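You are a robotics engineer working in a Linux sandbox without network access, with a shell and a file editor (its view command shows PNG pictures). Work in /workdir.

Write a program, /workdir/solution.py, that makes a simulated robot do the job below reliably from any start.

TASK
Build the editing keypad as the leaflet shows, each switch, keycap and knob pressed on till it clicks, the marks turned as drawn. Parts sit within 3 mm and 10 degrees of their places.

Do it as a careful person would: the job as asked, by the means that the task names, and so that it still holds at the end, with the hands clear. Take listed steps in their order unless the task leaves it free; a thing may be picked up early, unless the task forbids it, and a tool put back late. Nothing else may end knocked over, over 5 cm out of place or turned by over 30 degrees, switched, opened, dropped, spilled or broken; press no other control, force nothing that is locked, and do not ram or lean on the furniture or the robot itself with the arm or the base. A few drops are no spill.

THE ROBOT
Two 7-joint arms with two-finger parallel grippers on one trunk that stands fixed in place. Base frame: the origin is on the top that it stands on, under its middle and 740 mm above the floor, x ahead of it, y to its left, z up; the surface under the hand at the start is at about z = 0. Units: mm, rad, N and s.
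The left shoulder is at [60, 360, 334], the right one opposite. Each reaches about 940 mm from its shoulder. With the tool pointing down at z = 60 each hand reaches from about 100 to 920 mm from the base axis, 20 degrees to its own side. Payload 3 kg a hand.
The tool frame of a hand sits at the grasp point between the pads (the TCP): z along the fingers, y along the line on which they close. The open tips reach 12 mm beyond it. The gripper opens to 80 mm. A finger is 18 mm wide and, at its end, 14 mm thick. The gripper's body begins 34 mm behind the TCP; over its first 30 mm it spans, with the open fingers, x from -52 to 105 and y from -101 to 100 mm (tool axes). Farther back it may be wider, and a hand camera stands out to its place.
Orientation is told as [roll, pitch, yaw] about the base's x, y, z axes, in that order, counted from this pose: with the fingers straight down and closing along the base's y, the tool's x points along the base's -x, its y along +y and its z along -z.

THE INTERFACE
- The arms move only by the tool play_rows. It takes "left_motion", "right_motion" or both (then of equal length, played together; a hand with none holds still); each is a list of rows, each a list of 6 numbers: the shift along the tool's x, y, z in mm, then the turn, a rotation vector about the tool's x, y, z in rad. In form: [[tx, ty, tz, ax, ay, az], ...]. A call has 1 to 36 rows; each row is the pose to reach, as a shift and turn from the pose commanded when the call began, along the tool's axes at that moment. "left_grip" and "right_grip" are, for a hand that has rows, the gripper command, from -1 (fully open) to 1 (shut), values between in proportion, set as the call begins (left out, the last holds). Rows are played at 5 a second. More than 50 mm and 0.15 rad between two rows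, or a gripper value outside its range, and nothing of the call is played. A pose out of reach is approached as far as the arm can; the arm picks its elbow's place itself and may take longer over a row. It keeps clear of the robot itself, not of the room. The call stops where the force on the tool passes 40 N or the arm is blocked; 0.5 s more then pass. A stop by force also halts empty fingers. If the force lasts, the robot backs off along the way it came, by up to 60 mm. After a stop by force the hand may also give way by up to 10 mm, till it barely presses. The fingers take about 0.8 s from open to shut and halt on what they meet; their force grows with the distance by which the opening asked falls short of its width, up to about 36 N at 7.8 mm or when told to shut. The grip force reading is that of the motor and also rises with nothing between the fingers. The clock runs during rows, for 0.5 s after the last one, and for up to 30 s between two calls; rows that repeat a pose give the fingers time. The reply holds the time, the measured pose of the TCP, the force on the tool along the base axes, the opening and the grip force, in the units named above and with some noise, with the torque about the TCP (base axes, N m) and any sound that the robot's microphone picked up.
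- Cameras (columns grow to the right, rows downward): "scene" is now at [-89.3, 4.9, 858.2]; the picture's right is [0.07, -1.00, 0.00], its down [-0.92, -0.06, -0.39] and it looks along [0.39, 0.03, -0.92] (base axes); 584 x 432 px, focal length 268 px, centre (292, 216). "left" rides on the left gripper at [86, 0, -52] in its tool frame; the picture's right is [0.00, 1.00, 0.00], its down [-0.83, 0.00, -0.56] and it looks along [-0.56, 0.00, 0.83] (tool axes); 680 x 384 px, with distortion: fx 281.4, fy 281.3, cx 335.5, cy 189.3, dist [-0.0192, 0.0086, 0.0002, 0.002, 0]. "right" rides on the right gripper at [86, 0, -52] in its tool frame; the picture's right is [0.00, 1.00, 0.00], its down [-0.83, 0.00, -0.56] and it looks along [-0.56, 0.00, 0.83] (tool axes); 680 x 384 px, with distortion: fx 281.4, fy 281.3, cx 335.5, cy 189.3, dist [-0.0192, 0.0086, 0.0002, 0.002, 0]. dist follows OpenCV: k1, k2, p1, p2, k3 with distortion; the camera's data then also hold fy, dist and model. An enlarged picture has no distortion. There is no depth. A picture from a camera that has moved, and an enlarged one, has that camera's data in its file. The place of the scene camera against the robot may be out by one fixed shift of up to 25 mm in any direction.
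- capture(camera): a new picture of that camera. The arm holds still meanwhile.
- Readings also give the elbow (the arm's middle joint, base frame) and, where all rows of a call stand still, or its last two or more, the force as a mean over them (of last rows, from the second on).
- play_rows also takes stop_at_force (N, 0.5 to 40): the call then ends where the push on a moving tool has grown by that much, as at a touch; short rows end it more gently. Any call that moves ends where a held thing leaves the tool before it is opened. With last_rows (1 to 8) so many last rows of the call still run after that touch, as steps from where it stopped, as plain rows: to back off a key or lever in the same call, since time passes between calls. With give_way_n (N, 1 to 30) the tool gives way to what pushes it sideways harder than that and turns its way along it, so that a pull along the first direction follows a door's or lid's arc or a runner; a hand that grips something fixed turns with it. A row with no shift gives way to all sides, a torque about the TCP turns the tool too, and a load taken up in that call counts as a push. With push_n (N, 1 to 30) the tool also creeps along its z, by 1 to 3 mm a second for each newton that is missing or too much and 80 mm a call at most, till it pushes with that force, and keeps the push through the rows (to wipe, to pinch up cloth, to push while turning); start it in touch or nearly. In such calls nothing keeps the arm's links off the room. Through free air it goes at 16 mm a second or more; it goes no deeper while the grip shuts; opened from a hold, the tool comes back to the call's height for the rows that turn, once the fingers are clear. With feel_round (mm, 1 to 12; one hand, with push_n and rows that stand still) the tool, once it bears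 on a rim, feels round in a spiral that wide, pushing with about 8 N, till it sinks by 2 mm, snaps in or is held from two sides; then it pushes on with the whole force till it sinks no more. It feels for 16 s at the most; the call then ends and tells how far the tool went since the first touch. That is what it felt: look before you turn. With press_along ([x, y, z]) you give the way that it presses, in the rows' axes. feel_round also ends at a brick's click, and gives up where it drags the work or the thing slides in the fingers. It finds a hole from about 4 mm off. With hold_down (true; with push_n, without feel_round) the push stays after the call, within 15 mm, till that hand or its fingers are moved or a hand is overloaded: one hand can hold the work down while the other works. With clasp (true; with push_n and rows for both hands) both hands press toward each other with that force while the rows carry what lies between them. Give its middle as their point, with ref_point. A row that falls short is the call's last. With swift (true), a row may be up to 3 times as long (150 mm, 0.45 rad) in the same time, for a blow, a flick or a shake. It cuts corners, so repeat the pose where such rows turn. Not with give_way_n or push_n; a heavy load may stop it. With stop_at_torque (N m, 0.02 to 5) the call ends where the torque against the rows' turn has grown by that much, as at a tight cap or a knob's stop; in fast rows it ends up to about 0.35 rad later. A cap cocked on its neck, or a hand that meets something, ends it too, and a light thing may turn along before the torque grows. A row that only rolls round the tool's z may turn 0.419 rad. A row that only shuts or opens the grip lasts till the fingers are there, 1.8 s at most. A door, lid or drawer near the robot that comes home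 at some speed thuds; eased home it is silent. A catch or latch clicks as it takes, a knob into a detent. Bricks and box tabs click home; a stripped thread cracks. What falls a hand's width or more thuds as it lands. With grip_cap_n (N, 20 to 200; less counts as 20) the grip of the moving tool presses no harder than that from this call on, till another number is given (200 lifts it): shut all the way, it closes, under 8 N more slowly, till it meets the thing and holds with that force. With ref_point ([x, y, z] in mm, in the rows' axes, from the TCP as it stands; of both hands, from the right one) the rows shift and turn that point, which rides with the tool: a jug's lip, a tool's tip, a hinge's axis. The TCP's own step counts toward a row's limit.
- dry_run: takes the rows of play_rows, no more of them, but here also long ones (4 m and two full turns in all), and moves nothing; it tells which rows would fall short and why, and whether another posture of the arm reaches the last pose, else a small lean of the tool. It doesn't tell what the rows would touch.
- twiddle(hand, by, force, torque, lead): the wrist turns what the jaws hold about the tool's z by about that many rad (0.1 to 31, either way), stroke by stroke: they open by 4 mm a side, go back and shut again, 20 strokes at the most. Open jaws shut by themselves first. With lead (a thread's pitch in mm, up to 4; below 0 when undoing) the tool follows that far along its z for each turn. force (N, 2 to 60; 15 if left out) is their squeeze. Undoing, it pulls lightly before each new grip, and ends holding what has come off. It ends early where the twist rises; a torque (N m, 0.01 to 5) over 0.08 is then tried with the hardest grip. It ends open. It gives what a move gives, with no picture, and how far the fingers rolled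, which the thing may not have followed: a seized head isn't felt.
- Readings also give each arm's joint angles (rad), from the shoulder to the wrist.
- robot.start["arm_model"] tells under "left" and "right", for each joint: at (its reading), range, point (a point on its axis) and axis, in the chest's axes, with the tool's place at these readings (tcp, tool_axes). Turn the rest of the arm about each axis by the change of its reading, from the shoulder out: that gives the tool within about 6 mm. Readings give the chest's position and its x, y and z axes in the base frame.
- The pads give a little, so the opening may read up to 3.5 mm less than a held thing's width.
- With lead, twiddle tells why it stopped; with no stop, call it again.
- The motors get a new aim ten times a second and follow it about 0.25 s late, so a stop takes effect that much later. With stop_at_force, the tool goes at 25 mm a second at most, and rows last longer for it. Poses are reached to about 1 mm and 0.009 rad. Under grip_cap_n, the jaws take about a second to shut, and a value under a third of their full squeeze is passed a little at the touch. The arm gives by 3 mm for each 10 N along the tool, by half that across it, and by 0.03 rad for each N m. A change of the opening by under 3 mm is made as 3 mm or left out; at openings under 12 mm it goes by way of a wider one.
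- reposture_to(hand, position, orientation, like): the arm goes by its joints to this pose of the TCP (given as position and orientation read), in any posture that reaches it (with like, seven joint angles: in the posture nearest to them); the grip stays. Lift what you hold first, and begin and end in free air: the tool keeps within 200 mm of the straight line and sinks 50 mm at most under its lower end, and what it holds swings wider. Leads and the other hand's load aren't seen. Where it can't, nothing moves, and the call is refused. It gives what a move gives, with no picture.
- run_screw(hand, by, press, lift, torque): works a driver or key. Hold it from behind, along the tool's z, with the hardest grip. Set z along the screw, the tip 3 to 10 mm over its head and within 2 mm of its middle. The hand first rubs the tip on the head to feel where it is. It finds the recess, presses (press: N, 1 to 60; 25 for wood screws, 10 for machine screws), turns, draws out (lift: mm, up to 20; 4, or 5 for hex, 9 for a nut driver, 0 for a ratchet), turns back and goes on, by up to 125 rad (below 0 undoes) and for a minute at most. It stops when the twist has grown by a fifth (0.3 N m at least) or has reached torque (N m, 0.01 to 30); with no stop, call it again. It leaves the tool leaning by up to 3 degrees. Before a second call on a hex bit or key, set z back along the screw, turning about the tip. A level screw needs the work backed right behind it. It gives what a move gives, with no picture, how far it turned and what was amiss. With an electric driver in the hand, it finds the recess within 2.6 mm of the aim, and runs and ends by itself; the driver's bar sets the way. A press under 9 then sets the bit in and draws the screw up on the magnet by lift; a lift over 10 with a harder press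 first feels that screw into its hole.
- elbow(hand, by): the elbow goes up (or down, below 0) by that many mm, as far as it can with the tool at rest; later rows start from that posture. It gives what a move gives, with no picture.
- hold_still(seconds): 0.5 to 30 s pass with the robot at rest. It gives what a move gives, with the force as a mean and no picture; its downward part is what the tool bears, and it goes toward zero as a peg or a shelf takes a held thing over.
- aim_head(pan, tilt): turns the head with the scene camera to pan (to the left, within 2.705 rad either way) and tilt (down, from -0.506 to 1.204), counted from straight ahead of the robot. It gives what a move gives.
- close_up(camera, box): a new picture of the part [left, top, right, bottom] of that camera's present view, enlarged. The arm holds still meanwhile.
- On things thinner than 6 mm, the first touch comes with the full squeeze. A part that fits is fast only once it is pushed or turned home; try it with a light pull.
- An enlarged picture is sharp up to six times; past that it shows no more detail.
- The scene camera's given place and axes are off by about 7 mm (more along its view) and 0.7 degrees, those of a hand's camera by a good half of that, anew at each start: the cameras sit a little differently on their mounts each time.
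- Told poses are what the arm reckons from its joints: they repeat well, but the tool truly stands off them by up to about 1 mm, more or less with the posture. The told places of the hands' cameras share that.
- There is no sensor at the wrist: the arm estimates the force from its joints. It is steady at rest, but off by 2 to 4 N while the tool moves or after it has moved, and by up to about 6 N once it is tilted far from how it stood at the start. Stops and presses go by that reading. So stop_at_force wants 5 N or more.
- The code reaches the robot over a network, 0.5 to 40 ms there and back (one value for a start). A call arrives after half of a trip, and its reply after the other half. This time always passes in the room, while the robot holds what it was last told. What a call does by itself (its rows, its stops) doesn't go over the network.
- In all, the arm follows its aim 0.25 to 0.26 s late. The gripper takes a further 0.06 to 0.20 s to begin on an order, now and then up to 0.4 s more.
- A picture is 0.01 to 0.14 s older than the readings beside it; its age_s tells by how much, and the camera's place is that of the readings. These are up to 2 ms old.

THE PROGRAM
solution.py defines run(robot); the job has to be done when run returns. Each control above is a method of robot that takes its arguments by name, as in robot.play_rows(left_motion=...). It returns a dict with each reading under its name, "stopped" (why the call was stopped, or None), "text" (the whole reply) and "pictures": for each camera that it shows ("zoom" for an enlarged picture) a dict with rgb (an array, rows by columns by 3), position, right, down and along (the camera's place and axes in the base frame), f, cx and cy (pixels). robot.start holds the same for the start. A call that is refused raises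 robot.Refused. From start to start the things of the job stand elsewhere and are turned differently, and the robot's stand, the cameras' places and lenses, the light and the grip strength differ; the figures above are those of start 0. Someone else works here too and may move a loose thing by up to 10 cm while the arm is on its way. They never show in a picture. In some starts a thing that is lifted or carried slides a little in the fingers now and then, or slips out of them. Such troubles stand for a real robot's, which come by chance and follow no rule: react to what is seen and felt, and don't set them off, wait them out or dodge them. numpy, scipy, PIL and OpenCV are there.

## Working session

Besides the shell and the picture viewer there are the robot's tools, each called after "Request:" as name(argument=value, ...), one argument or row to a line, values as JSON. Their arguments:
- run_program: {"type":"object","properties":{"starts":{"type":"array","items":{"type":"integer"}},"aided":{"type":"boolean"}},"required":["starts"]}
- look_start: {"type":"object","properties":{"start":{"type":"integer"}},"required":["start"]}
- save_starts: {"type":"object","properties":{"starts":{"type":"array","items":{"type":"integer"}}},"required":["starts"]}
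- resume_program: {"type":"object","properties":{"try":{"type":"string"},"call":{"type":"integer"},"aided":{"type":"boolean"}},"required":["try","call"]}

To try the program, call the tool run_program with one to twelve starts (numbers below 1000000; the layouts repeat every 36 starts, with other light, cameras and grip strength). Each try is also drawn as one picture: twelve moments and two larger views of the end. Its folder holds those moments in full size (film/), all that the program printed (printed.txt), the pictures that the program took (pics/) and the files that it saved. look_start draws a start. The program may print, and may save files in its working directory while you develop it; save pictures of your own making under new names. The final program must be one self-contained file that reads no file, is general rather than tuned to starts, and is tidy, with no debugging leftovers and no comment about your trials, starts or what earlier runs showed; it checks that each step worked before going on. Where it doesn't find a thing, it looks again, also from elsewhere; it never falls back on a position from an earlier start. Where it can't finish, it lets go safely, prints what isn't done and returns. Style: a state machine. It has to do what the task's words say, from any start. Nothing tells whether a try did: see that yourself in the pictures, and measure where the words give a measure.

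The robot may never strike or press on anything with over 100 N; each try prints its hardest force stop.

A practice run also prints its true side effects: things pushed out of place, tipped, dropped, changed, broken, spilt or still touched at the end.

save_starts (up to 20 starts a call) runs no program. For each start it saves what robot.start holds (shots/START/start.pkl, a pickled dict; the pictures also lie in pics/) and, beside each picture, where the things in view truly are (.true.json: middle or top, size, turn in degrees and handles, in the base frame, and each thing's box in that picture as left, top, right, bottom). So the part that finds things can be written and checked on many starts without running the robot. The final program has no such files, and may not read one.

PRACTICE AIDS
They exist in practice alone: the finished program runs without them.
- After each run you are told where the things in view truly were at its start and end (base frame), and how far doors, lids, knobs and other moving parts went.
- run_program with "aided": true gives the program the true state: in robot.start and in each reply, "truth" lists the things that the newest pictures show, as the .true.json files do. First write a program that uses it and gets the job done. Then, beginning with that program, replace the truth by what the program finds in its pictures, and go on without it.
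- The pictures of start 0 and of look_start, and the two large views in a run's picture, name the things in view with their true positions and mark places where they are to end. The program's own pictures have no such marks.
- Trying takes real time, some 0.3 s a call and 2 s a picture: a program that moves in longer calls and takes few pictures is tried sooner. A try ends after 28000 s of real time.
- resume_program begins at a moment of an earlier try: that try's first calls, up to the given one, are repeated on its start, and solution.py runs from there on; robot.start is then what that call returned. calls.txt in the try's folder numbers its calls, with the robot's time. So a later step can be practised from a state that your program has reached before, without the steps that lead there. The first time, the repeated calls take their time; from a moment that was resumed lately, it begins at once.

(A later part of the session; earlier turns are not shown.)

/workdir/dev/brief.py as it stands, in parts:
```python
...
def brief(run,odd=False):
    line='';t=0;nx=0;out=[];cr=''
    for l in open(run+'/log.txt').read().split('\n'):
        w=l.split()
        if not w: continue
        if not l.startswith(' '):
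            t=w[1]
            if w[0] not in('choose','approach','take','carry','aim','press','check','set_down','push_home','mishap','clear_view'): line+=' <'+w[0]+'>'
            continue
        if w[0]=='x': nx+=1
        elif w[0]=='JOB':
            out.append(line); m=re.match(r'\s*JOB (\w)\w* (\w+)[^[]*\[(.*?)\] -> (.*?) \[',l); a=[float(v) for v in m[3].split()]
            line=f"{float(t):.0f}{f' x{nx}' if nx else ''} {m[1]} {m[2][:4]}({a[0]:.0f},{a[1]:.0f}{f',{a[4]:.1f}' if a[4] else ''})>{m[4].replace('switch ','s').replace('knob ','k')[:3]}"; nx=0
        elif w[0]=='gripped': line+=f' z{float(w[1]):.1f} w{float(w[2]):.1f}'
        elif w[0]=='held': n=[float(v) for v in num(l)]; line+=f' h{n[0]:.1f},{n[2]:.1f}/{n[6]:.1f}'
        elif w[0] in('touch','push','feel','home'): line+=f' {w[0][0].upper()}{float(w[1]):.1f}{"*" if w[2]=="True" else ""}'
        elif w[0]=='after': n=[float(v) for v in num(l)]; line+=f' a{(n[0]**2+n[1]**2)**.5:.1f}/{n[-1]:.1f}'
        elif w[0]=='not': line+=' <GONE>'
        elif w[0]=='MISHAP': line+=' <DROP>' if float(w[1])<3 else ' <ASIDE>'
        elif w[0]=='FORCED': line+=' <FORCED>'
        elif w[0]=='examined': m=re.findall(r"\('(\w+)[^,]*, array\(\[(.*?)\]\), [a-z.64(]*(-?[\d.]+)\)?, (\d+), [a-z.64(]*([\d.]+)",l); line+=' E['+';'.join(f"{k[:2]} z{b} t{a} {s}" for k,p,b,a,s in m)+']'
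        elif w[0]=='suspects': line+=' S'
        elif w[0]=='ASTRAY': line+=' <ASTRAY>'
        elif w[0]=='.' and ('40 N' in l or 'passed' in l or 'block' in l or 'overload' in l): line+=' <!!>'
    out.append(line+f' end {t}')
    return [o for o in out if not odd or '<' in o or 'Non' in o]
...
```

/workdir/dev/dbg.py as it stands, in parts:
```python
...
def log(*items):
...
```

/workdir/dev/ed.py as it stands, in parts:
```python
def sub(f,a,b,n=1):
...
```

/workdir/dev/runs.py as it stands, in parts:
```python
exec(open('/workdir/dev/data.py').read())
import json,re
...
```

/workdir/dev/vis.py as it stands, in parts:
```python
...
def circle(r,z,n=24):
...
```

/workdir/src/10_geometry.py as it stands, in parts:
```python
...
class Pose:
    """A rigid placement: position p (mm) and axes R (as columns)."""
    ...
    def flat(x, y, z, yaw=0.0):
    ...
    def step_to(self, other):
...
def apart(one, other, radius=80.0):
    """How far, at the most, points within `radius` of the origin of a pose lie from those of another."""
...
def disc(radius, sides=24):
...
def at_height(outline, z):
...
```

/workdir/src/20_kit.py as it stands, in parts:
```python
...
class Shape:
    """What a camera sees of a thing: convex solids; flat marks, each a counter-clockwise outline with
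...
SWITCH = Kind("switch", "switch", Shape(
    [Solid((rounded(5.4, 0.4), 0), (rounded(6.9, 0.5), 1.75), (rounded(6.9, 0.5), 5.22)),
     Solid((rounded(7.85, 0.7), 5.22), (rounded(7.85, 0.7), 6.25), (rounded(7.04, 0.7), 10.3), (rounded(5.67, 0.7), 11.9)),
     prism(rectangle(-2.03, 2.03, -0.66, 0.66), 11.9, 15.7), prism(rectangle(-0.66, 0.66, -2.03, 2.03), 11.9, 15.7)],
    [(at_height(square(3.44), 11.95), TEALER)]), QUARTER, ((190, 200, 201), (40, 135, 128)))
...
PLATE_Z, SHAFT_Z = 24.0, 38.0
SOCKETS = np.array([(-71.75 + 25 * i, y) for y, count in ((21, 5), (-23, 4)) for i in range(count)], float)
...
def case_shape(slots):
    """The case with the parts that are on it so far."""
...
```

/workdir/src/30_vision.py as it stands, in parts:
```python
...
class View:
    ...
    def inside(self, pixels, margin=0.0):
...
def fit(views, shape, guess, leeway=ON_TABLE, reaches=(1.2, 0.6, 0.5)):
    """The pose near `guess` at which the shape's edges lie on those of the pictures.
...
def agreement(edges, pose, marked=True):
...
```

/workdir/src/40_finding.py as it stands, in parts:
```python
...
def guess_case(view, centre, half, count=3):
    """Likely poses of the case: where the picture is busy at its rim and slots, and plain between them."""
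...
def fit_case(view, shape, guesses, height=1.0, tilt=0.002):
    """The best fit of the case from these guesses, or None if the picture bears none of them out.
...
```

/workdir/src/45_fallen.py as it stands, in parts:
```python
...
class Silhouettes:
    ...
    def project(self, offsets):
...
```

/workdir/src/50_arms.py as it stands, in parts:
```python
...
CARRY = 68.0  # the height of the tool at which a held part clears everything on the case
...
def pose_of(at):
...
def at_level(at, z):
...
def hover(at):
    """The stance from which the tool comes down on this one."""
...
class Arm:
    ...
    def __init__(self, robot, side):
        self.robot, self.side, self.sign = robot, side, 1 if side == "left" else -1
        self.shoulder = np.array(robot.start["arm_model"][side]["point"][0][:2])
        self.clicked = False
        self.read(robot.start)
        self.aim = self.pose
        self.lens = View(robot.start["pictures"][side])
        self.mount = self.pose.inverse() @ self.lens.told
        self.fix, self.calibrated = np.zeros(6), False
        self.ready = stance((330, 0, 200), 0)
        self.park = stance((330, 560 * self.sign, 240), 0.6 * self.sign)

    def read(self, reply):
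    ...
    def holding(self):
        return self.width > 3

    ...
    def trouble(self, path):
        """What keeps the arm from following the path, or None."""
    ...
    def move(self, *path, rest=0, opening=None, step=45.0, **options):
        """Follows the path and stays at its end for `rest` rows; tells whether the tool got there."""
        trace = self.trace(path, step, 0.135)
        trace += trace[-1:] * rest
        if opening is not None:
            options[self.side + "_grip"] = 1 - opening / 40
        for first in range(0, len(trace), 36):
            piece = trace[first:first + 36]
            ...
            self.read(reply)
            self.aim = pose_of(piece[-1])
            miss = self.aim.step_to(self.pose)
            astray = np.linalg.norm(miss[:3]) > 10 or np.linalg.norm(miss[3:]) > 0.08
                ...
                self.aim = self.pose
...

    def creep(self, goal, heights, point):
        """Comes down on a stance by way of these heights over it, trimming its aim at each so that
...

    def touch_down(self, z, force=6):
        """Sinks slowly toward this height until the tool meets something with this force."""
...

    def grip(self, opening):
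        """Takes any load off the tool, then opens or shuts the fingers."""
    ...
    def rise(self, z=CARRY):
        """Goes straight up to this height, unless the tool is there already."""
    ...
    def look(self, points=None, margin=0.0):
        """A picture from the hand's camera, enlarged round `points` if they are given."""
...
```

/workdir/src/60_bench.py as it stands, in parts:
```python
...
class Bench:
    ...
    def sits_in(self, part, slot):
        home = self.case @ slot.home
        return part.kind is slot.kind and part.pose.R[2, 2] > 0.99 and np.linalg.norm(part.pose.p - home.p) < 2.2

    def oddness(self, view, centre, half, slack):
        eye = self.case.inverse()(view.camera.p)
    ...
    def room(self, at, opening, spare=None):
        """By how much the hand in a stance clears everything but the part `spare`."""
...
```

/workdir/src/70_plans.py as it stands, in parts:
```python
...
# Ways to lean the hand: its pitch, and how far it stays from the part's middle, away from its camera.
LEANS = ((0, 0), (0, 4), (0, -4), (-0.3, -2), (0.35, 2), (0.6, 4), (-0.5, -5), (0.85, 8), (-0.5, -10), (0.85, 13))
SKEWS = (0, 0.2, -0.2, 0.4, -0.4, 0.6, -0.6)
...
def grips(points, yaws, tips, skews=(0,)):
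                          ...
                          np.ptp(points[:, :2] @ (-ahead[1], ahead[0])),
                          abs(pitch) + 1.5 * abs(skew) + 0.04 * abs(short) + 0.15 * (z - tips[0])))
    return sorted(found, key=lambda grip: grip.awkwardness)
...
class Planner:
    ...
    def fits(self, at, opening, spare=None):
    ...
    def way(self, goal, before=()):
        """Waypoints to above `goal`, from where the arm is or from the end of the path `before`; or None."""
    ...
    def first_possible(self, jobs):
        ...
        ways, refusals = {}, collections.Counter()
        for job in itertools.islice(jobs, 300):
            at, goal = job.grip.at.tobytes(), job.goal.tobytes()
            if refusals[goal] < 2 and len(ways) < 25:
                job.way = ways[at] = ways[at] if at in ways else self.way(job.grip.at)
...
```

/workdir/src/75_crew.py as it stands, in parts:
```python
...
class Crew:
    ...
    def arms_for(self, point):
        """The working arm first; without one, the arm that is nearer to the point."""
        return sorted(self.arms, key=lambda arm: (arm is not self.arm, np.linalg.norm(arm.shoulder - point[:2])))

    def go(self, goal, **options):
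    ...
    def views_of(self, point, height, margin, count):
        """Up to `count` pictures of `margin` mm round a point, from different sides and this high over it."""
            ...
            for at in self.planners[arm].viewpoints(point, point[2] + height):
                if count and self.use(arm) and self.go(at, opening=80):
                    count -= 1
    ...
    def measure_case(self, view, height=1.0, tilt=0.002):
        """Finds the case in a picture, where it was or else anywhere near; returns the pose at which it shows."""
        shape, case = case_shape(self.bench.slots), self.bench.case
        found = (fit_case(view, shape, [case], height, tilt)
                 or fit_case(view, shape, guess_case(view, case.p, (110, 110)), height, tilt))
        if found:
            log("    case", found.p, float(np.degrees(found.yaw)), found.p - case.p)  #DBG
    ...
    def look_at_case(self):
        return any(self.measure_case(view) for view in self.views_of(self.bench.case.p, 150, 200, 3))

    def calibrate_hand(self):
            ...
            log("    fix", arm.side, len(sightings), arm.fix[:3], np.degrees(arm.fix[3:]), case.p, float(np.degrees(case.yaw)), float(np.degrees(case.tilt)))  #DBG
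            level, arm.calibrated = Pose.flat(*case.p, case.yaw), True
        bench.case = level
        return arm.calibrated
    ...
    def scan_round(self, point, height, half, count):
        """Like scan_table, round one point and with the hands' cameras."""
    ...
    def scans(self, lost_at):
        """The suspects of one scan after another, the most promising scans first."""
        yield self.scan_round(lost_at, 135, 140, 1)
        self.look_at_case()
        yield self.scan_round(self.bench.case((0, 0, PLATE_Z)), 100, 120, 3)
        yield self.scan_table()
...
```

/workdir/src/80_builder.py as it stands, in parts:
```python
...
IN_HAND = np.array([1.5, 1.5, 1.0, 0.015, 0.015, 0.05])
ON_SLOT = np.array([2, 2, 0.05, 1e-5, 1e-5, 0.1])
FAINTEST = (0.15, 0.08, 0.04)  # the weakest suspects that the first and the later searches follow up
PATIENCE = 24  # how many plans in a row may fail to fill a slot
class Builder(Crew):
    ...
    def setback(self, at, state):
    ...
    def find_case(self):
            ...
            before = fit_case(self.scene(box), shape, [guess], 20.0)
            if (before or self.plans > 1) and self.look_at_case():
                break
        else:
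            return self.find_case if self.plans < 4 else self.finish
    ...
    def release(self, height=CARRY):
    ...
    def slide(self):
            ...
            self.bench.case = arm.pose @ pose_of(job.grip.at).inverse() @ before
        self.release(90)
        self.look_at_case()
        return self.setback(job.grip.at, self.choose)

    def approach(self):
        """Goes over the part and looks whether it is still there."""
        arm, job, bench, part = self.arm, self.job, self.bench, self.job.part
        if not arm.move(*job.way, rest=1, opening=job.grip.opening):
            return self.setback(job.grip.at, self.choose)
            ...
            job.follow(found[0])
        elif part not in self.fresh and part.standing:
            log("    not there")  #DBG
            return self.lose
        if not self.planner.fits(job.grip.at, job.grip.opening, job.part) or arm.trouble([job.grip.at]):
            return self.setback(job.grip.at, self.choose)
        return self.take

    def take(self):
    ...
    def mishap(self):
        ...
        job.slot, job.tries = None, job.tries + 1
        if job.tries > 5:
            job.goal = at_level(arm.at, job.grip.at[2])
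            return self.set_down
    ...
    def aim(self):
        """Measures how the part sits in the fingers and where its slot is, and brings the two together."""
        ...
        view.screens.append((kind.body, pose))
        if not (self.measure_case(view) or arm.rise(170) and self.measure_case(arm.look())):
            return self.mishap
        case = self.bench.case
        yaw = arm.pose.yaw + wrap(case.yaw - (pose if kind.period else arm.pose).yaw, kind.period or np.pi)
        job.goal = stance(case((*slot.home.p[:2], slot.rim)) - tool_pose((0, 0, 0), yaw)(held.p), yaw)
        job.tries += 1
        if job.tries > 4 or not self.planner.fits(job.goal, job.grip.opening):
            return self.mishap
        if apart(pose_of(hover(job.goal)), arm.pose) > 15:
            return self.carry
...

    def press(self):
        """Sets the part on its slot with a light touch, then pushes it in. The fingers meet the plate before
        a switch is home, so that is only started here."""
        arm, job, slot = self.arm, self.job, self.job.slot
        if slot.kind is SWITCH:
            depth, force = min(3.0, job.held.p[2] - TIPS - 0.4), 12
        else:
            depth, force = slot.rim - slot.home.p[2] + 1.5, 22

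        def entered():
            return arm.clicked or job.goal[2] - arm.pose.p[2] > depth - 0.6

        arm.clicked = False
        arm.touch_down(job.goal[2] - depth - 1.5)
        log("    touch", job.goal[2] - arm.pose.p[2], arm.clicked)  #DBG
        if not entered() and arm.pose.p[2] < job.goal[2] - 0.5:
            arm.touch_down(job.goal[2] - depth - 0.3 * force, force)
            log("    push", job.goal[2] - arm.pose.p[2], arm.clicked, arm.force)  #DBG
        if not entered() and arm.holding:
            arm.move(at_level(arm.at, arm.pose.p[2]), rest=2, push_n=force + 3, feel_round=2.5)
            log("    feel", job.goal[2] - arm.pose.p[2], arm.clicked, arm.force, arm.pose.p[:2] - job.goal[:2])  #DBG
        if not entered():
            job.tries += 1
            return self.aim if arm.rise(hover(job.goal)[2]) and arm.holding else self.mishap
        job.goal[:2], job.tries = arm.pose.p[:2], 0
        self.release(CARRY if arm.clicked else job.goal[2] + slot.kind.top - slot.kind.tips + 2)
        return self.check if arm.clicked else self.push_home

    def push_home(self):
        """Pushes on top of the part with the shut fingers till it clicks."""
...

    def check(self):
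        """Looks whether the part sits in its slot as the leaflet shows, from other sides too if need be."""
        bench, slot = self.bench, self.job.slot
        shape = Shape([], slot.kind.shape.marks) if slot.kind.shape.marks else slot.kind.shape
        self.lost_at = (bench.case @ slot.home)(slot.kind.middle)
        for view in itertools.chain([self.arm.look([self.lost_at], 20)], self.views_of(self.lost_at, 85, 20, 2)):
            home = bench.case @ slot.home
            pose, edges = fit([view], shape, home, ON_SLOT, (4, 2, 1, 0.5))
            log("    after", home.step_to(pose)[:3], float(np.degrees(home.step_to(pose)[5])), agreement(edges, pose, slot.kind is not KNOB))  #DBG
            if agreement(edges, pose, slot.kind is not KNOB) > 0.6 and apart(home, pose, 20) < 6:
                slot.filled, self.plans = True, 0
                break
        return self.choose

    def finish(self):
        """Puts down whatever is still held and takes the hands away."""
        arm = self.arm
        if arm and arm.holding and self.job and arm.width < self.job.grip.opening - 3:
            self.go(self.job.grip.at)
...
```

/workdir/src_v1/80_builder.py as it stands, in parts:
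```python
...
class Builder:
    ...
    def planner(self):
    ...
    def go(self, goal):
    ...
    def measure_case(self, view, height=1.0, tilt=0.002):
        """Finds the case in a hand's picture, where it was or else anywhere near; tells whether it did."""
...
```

```bash
cd /workdir && python - <<'E'
import sys,re; sys.path.insert(0,'/workdir/dev')
from ed import sub
s=open('src/50_arms.py').read()
a=s.index('            miss = self.aim.step_to(self.pose)'); b=s.index('    def creep(')
s=s[:a]+'''            miss = 0 if "stop_at_force" in options else apart(self.aim, self.pose)
            if not self.stopped and miss > 5: log("   ASTRAY", self.aim.step_to(self.pose), np.array(self.joints), {k: v for k, v in reply.items() if not k.startswith(("left_", "right_", "chest", "head", "text", "pictures", "time"))})  #DBG
            if self.stopped or miss > 3.5 or "commanded pose" in reply["text"]:
                self.aim = self.pose
            if self.stopped or miss > 8:
                return False
        return True

'''+s[b:]
open('src/50_arms.py','w').write(s)
sub('50_','''            options[self.side + "_grip"] = 1 - opening / 40
''','''            options[self.side + "_grip"], self.shut = 1 - opening / 40, opening == 0
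''')
sub('50_','''        self.clicked = False
        self.read''','''        self.clicked, self.shut = False, False
        self.read''')
sub('50_','return self.width > 3','return self.shut and self.width > 4')
sub('50_','''    def grip(self, opening):''','''    def circle(self, z, radius):
        """Draws a small circle at this height, so that a part that bears on a rim finds its way in."""
        centre = at_level(self.at, z)
        ring = [centre + np.r_[offset, 0, 0, 0] for offset in disc(radius, 8)]
        self.move(centre, *ring, ring[0], centre, stop_at_force=25)

    def grip(self, opening):''')
# leans
sub('70_','''LEANS = ((0, 0), (0, 4), (0, -4), (-0.3, -2), (0.35, 2), (0.6, 4), (-0.5, -5), (0.85, 8), (-0.5, -10), (0.85, 13))''',
'''LEANS = ((0, 0), (0, 4), (0, -4), (-0.3, -2), (0.35, 2), (0.6, 4), (-0.5, -5), (0.85, 8), (-0.5, -9), (0.85, 12),
         (-0.5, -12), (0.85, 15), (-0.5, -15), (0.85, 18), (-0.5, -18))''')
sub('70_','0.04 * abs(short)','0.005 * short ** 2')
sub('70_','len(ways) < 25','len(ways) < 60')
sub('70_','itertools.islice(jobs, 300)','itertools.islice(jobs, 400)')
# crew
sub('75_','''        """The working arm first; without one, the arm that is nearer to the point."""
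        return sorted(self.arms, key=lambda arm: (arm is not self.arm, np.linalg.norm(arm.shoulder - point[:2])))
''','''        """The working arm first, and alone while it holds something; else the one at the handier distance."""
        arms = [self.arm] if self.arm and self.arm.holding else self.arms
        return sorted(arms, key=lambda arm: (arm is not self.arm, abs(np.linalg.norm(arm.shoulder - point[:2]) - 430)))
''')
sub('75_','self.go(at, opening=80):','self.go(at, opening=None if arm.holding else 80):')
sub('75_','''        """Finds the case in a picture, where it was or else anywhere near; returns the pose at which it shows."""
        shape, case = case_shape(self.bench.slots), self.bench.case
        found = (fit_case(view, shape, [case], height, tilt)
                 or fit_case(view, shape, guess_case(view, case.p, (110, 110)), height, tilt))
''','''        """Finds the case in a picture, where it was or else, if it shows whole, anywhere near.
        Returns the pose at which it shows."""
        shape, case = case_shape(self.bench.slots), self.bench.case
        found = fit_case(view, shape, [case], height, tilt)
        if not found:
            guesses = [guess for guess in guess_case(view, case.p, (110, 110))
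                       if view.inside(view.project(guess(at_height(SOCKETS, PLATE_Z)))).all()]
            found = fit_case(view, shape, guesses, height, tilt)
''')
sub('75_','self.views_of(self.bench.case.p, 150, 200, 3))','self.views_of(self.bench.case.p, 170, 300, 4))')
sub('75_','''        yield self.scan_round(lost_at, 135, 140, 1)
        self.look_at_case()
''','''        self.look_at_case()
        yield self.scan_round(lost_at, 135, 140, 1)
''')
sub('60_','''        home = self.case @ slot.home
        return part.kind is slot.kind and part.pose.R[2, 2] > 0.99 and np.linalg.norm(part.pose.p - home.p) < 2.2
''','''        off = np.abs(part.pose.p - self.case(slot.home.p))
        return part.kind is slot.kind and part.pose.R[2, 2] > 0.98 and np.all(off < (6, 6, 2))
''')
# builder
s=open('src/80_builder.py').read()
a=s.index('    def press(self):'); b=s.index('    def push_home(self):')
s=s[:a]+'''    def press(self):
        """Sets the part on its slot with a light touch, rubs it into the opening if need be, and pushes.
        The fingers meet the plate before a switch is home, so that is only started here."""
        arm, job, slot = self.arm, self.job, self.job.slot
        rim = job.goal[2]
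        started = rim - 2.6 if slot.kind is SWITCH else rim - slot.rim + slot.home.p[2] - 1.5

        def entered():
            return arm.clicked or arm.pose.p[2] < started

        arm.clicked = False
        arm.touch_down(rim - 5)
        log("    touch", rim - arm.pose.p[2], arm.clicked)  #DBG
        for radius, force in ((0, 22), (1.2, 25), (2.3, 28), (3.4, 31)):
            force *= 0.5 if slot.kind is SWITCH else 1
            if radius and arm.holding and not entered():
                arm.circle(min(rim - 3.6, arm.pose.p[2] - 1), radius)
                log("    circle", rim - arm.pose.p[2], arm.clicked, arm.force, arm.pose.p[:2] - job.goal[:2])  #DBG
            if arm.holding and not entered() and arm.pose.p[2] < rim - 1.1:
                arm.touch_down(started - 0.55 * force, force)
                log("    push", rim - arm.pose.p[2], arm.clicked, arm.force)  #DBG
        if not entered():
            job.tries += 1
            return self.aim if arm.rise(hover(job.goal)[2]) and arm.holding else self.mishap
        job.goal[:2] = arm.pose.p[:2]
        self.release(CARRY if arm.clicked else rim + slot.kind.top - slot.kind.tips + 2)
        return self.check if arm.clicked else self.push_home

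'''+s[b:]
a=s.index('    def check(self):'); b=s.index('    def finish(self):')
s=s[:a]+'''    def check(self):
        """Looks whether the part sits in its slot as the leaflet shows. In doubt, it finds the case anew
        and looks from other sides."""
        bench, slot = self.bench, self.job.slot

        def middle():
            return (bench.case @ slot.home)(slot.kind.middle)

        slot.filled = True
        if not (bench.shows(self.arm.look([middle()], 20), slot)
                or self.look_at_case() and any(bench.shows(view, slot) for view in self.views_of(middle(), 85, 20, 3))):
            slot.filled, self.lost_at = False, middle()
        self.plans = 0 if slot.filled else self.plans
        return self.choose

'''+s[b:]
s=s.replace("ON_SLOT = np.array([2, 2, 0.05, 1e-5, 1e-5, 0.1])\n","")
open('src/80_builder.py','w').write(s)
sub('60_','''    def oddness(self''','''    def shows(self, view, slot):
        """Whether a view shows the part of a slot in its place, with its mark turned the right way."""
        marks, home = slot.kind.shape.marks, self.case @ slot.home
        pose, edges = fit([view], Shape([], marks) if marks else slot.kind.shape, home,
                          np.array([2, 2, 0.05, 1e-5, 1e-5, 0.1]), (4, 2, 1, 0.5))
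        log("    after", home.step_to(pose)[:3], float(np.degrees(home.step_to(pose)[5])), agreement(edges, pose, bool(marks)))  #DBG
        return agreement(edges, pose, bool(marks)) > 0.6 and apart(home, pose, 20) < 5

    def oddness(self''')
sub('80_','''        if not (self.measure_case(view) or arm.rise(170) and self.measure_case(arm.look())):
            return self.mishap
''','''        job.tries += 1
        if not self.measure_case(view):
            return self.carry if job.tries < 4 and self.look_at_case() and arm.holding else self.mishap
''')
sub('80_','''        job.tries += 1
        if job.tries > 4 or''','''        if job.tries > 5 or''')
sub('80_','''        if job.tries > 5:
            job.goal = at_level''','''        if job.tries > 9:
            job.goal = at_level''')
sub('80_','''        if arm and arm.holding and self.job and arm.width < self.job.grip.opening - 3:''','''        if arm and arm.holding:''')
sub('80_','''        elif part not in self.fresh and part.standing:''','''        elif part.standing and part not in self.fresh:''')
sub('80_','''        if not self.planner.fits(job.grip.at, job.grip.opening, job.part) or arm.trouble([job.grip.at]):
            return self.setback(job.grip.at, self.choose)
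        return self.take
''','''        for at in (job.grip.at, planned):
            if apart(pose_of(at), pose_of(job.grip.at), 10) < 2 and not arm.trouble([at]):
                job.grip.at = at
                if bench.room(at, job.grip.opening, job.part) > -1:
                    return self.take
        return self.setback(planned, self.choose)
''')
sub('80_','''        arm, job, bench, part = self.arm, self.job, self.bench, self.job.part
''','''        arm, job, bench, part, planned = self.arm, self.job, self.bench, self.job.part, self.job.grip.at
''')
sub('80_','''        self.release(90)
        self.look_at_case()
''','''        self.release(90)
        self.look_at_case()
        for each in self.arms:
            each.calibrated = each.calibrated and each.sightings > 5
''')
sub('75_','''            level, arm.calibrated = Pose.flat(*case.p, case.yaw), True
''','''            level, arm.calibrated, arm.sightings = Pose.flat(*case.p, case.yaw), True, len(sightings)
''')
sub('50_','self.fix, self.calibrated = np.zeros(6), False','self.fix, self.calibrated, self.sightings = np.zeros(6), False, 0')
E
sed -i "s/elif w\[0\] in('touch','push','feel','home')/elif w[0] in('touch','push','circle','home')/" dev/brief.py
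grep -n "def follow" -A6 src/70_plans.py; dev/build.sh
```

```text
54:    def follow(self, part):
55-        """Moves the grip to where a standing part has been seen to be."""
56-        shift, yaw = part.pose.p - self.part.pose.p, part.pose.yaw - self.part.pose.yaw
57-        self.grip.at = self.grip.at + np.r_[shift[:2], 0, wrap(yaw, part.kind.period) if part.kind.period else 0, 0]
58-        self.part = part
59-
60-
```

```bash
cd /workdir && wc -l src/* solution.py && cat src/10_* src/20_*
```

```text
   136 src/10_geometry.py
   113 src/20_kit.py
   176 src/30_vision.py
   208 src/40_finding.py
    92 src/45_fallen.py
   212 src/50_arms.py
   149 src/60_bench.py
   179 src/70_plans.py
   177 src/75_crew.py
   345 src/80_builder.py
  1798 solution.py
  3585 total
import collections
import itertools

import cv2
import numpy as np
from scipy import ndimage
from scipy.optimize import least_squares
from scipy.spatial import ConvexHull
from scipy.spatial.transform import Rotation

# ---------------------------------------------------------------- geometry

QUARTER = np.pi / 2
UP = np.array([0.0, 0.0, 1.0])


def wrap(angle, period=2 * np.pi):
    return (angle + period / 2) % period - period / 2


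def turn(vector):
    return cv2.Rodrigues(np.asarray(vector, float))[0]


def turn_vector(matrix):
    return Rotation.from_matrix(matrix).as_rotvec()


class Pose:
    """A rigid placement: position p (mm) and axes R (as columns)."""

    def __init__(self, p=(0, 0, 0), R=None):
        self.p = np.array(p, float)
        self.R = np.eye(3) if R is None else R

    @staticmethod
    def flat(x, y, z, yaw=0.0):
        return Pose((x, y, z), turn((0, 0, yaw)))

    def __matmul__(self, other):
        return Pose(self.p + self.R @ other.p, self.R @ other.R)

    def __call__(self, points):
        return np.asarray(points, float) @ self.R.T + self.p

    def inverse(self):
        return Pose(-self.R.T @ self.p, self.R.T)

    def moved(self, shift):
        return Pose(self.p + shift, self.R)

    def nudged(self, step):
        """Shifted and turned along its own axes by a six-vector."""
        return self @ Pose(step[:3], turn(step[3:6]))

    def step_to(self, other):
        relative = self.inverse() @ other
        return np.r_[relative.p, turn_vector(relative.R)]

    @property
    def yaw(self):
        return float(np.arctan2(-self.R[0, 1], self.R[1, 1]))

    @property
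    def tilt(self):
        return float(np.arccos(min(1.0, abs(self.R[2, 2]))))


def apart(one, other, radius=80.0):
    """How far, at the most, points within `radius` of the origin of a pose lie from those of another."""
    step = one.step_to(other)
    return np.linalg.norm(step[:3]) + radius * np.linalg.norm(step[3:])


TOOL_DOWN = np.diag([-1.0, 1.0, -1.0])


def tool_pose(position, yaw, pitch=0.0):
    return Pose(position, turn((0, 0, yaw)) @ turn((0, pitch, 0)) @ TOOL_DOWN)


def rectangle(x0, x1, y0, y1):
    return np.array([(x0, y0), (x1, y0), (x1, y1), (x0, y1)], float)


def square(half):
    return rectangle(-half, half, -half, half)


def disc(radius, sides=24):
    angles = np.arange(sides) * 2 * np.pi / sides
    return radius * np.stack([np.cos(angles), np.sin(angles)], 1)


def rounded(half, radius):
    corner = [half - radius + radius * np.array([np.cos(a), np.sin(a)]) for a in (0, QUARTER / 2, QUARTER)]
    return np.vstack([np.array(corner) @ turn((0, 0, k * QUARTER))[:2, :2].T for k in range(4)])


def at_height(outline, z):
    return np.c_[outline, np.full(len(outline), z)]


def grid(low, high, spacing):
    counts = np.ceil(np.subtract(high, low) / spacing).astype(int) + 1
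    axes = [np.linspace(*span) for span in zip(low, high, counts)]
    return np.stack(np.meshgrid(*axes), -1).reshape(-1, len(axes))


class Solid:
    """The convex body spanned by level outlines, given as (outline, height) pairs."""

    def __init__(self, *levels):
        self.points = np.vstack([at_height(outline, z) for outline, z in levels])
        self.planes = np.unique(ConvexHull(self.points).equations.round(6), axis=0)
        self.middle = self.points.mean(0)
        self.radius = np.linalg.norm(self.points - self.middle, axis=1).max()

    def gaps(self, points):
        """How far each point lies outside the body, at the least."""
        return (points @ self.planes[:, :3].T + self.planes[:, 3]).max(1)

    def gap(self, points):
        return float(self.gaps(points).min())

    def hides(self, eye, points, grow=-0.08):
        start = self.planes[:, :3] @ eye + self.planes[:, 3] - grow
        rate = (points - eye) @ self.planes[:, :3].T
        crossing = -start / np.where(np.abs(rate) < 1e-9, 1e-9, rate)
        enter = np.where(rate < 0, crossing, -np.inf).max(1)
        leave = np.where(rate >= 0, crossing, np.inf).min(1)
        return (enter < leave) & (enter < 1) & (leave > 0)


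def prism(outline, bottom, top):
    return Solid((outline, bottom), (outline, top))
# ---------------------------------------------------------------- the kit

DARKER, LIGHTER, TEALER, ANY = np.full(3, -0.58), np.full(3, 0.58), np.array([-0.95, -0.2, -0.2]), np.zeros(3)


class Shape:
    """What a camera sees of a thing: convex solids; flat marks, each a counter-clockwise outline with
    the way the colour changes on entering it (`contrast` is that for the solids); and covers, solids that
    only hide what lies behind them. A shape that is `turned` looks the same from all round its z axis."""

    def __init__(self, solids=(), marks=(), covers=(), spacing=0.5, contrast=ANY, turned=False):
        self.solids, self.marks, self.covers = list(solids), list(marks), list(covers)
        self.spacing, self.contrast, self.turned = spacing, contrast, turned


class Kind:
    """A kind of part: its shape, the turn after which it looks the same, and the colours of body and mark."""

    def __init__(self, name, group, shape, period, colours):
        self.name, self.group, self.shape, self.period = name, group, shape, period
        self.colours = np.array(colours, float)
        self.face, self.top, self.width, self.tips = SIZES[group]
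        self.points, self.middle = np.vstack([solid.points for solid in shape.solids]), self.top / 2 * UP
        self.blank = shape if group == "switch" else Shape(shape.solids, [UNDERSIDES[group]], turned=shape.turned)
        self.body = prism(square(self.width / 2) if period else disc(self.width / 2, 16), 0, self.top)


# Heights over the underside of a part's marked face and its top, its width, and where the finger tips hold it.
SIZES = {"switch": (12.0, 15.7, 15.7, 3.5), "keycap": (10.8, 10.8, 18.3, 1.0), "knob": (17.8, 17.8, 22.4, 4.0)}
UNDERSIDES = {"keycap": (at_height(square(2.2)[::-1], 0), DARKER), "knob": (at_height(disc(3.2, 12)[::-1], 0), DARKER)}
WHITE, INK = (255, 255, 255), (45, 43, 43)


def keycap(name, colours, quarters, *marks):
    body = Solid((rounded(9.15, 1.2), 0), (rounded(9.15, 1.2), 3.35), (rounded(7.6, 1.8), 10), (rounded(6.8, 1.3), 10.5))
    contrast = LIGHTER if colours[1] is WHITE else DARKER
    shape = Shape([body], [(at_height(np.array(mark, float), 10.8), contrast) for mark in marks])
    return Kind(name + " keycap", "keycap", shape, quarters * QUARTER, colours)


ARROWS = [np.array([(x, -3.22), (x + 4.93, 0), (x, 3.22)]) for x in (-4.93, 0)]
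PLUS = [np.array([(4.45, -1.14), (4.45, 1.14), (1.14, 1.14)]) @ turn((0, 0, k * QUARTER))[:2, :2].T for k in range(4)]
# The keycaps in the leaflet's order, with their marks as drawn when the shafts are on the right.
KEYCAPS = [
    keycap("white", ((226, 228, 227), INK), 4, *[-arrow for arrow in ARROWS]),
    keycap("green", ((76, 148, 91), WHITE), 4, [(-3.2, -4.3), (4.5, 0), (-3.2, 4.3)]),
    keycap("yellow", ((231, 197, 72), INK), 2, rectangle(1, 3.35, -3.85, 3.85), rectangle(-3.35, -1, -3.85, 3.85)),
    keycap("black", ((52, 54, 56), WHITE), 1, square(3.43)),
    keycap("purple", ((116, 86, 157), WHITE), 4, *ARROWS),
    keycap("red", ((180, 62, 60), WHITE), 1, disc(3.93)),
    keycap("blue", ((60, 108, 183), WHITE), 1, np.vstack(PLUS)),
    keycap("pink", ((229, 150, 174), INK), 2, rectangle(-4.4, 4.4, -1.12, 1.12)),
    keycap("orange", ((218, 126, 61), INK), 1, disc(4.55, 4)),
]
SWITCH = Kind("switch", "switch", Shape(
    [Solid((rounded(5.4, 0.4), 0), (rounded(6.9, 0.5), 1.75), (rounded(6.9, 0.5), 5.22)),
     Solid((rounded(7.85, 0.7), 5.22), (rounded(7.85, 0.7), 6.25), (rounded(7.04, 0.7), 10.3), (rounded(5.67, 0.7), 11.9)),
     prism(rectangle(-2.03, 2.03, -0.66, 0.66), 11.9, 15.7), prism(rectangle(-0.66, 0.66, -2.03, 2.03), 11.9, 15.7)],
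    [(at_height(square(3.44), 11.95), TEALER)]), QUARTER, ((190, 200, 201), (40, 135, 128)))
KNOB = Kind("knob", "knob", Shape(
    [Solid((disc(10.55), 0), (disc(11.1), 1.5), (disc(11.1), 16), (disc(10.15), 17.8))], contrast=DARKER, turned=True),
    None, ((45, 47, 52), (45, 47, 52)))
KINDS = [SWITCH, KNOB] + KEYCAPS

# The case's frame lies on the table under its middle, x toward the shafts, y toward the longer row.
CASE_HALF = np.array([94.8, 52.4])
PLATE_Z, SHAFT_Z = 24.0, 38.0
SOCKETS = np.array([(-71.75 + 25 * i, y) for y, count in ((21, 5), (-23, 4)) for i in range(count)], float)
SHAFTS = np.array([(67.25, 21), (67.25, -23)])
SOCKET_HALF = 7.13
CASE_RIM = rectangle(-CASE_HALF[0], CASE_HALF[0], -CASE_HALF[1], CASE_HALF[1])
CASE_BODY = prism(CASE_RIM, 0, PLATE_Z)
CASE_WALLS = [prism(np.vstack([square(0.2) + CASE_RIM[k - end] for end in (0, 1)]), 0, PLATE_Z) for k in range(4)]
CASE_HOLES = [prism(square(SOCKET_HALF) + spot, PLATE_Z - 0.5, PLATE_Z) for spot in SOCKETS]
SHAFT_BODIES = [Solid((disc(6.2, 8) + spot, PLATE_Z), (disc(3.2, 8) + spot, SHAFT_Z)) for spot in SHAFTS]


class Slot:
    """The place of one part on the case. `rim` and `seat` are the heights of the part's underside
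    when it first meets what it goes on, and when it has clicked home."""

    def __init__(self, name, kind, spot, rim, seat):
        self.name, self.kind, self.rim, self.home = name, kind, rim, Pose((*spot, seat))
        half = kind.width / 2 - 0.3
        self.cover = Solid((square(half) + spot, PLATE_Z), (square(half - 1.5) + spot, seat + kind.face - 0.6))
        self.filled = False


def make_slots():
    """The leaflet's steps: all switches, then all keycaps, then the knobs."""
    return ([Slot(f"switch {i + 1}", SWITCH, spot, PLATE_Z, 19.15) for i, spot in enumerate(SOCKETS)]
            + [Slot(kind.name, kind, spot, 34.9, 31.2) for kind, spot in zip(KEYCAPS, SOCKETS)]
            + [Slot(f"knob {i + 1}", KNOB, spot, SHAFT_Z, 26.2) for i, spot in enumerate(SHAFTS)])


def case_shape(slots):
    """The case with the parts that are on it so far."""
    marks = [(at_height(CASE_RIM, PLATE_Z), ANY)]
    for spot, switch, cap in zip(SOCKETS, slots, slots[len(SOCKETS):]):
        top = cap if cap.filled else switch
        if top.filled:
            marks += [(top.home(outline), contrast) for outline, contrast in top.kind.shape.marks]
        else:
            marks.append((at_height(square(SOCKET_HALF) + spot, PLATE_Z), DARKER))
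    return Shape([], marks, [slot.cover for slot in slots if slot.filled], spacing=1.2)


# The leaflet's frame lies on the table at the middle of its foot, x toward its back.
LEAFLET_HALF, LEAFLET_DEPTH, LEAFLET_HEIGHT = 210.0, 192.0, 265.0
LEAFLET = Shape([], [(np.array([(0, LEAFLET_HALF, 0), (0, -LEAFLET_HALF, 0), (LEAFLET_DEPTH, -LEAFLET_HALF, LEAFLET_HEIGHT),
                                (LEAFLET_DEPTH, LEAFLET_HALF, LEAFLET_HEIGHT)]), LIGHTER)], spacing=8.0)
LEAFLET_BODY = Solid((rectangle(0, LEAFLET_DEPTH + 30, -LEAFLET_HALF, LEAFLET_HALF), 0),
                     (rectangle(LEAFLET_DEPTH, LEAFLET_DEPTH + 30, -LEAFLET_HALF, LEAFLET_HALF), LEAFLET_HEIGHT))
```

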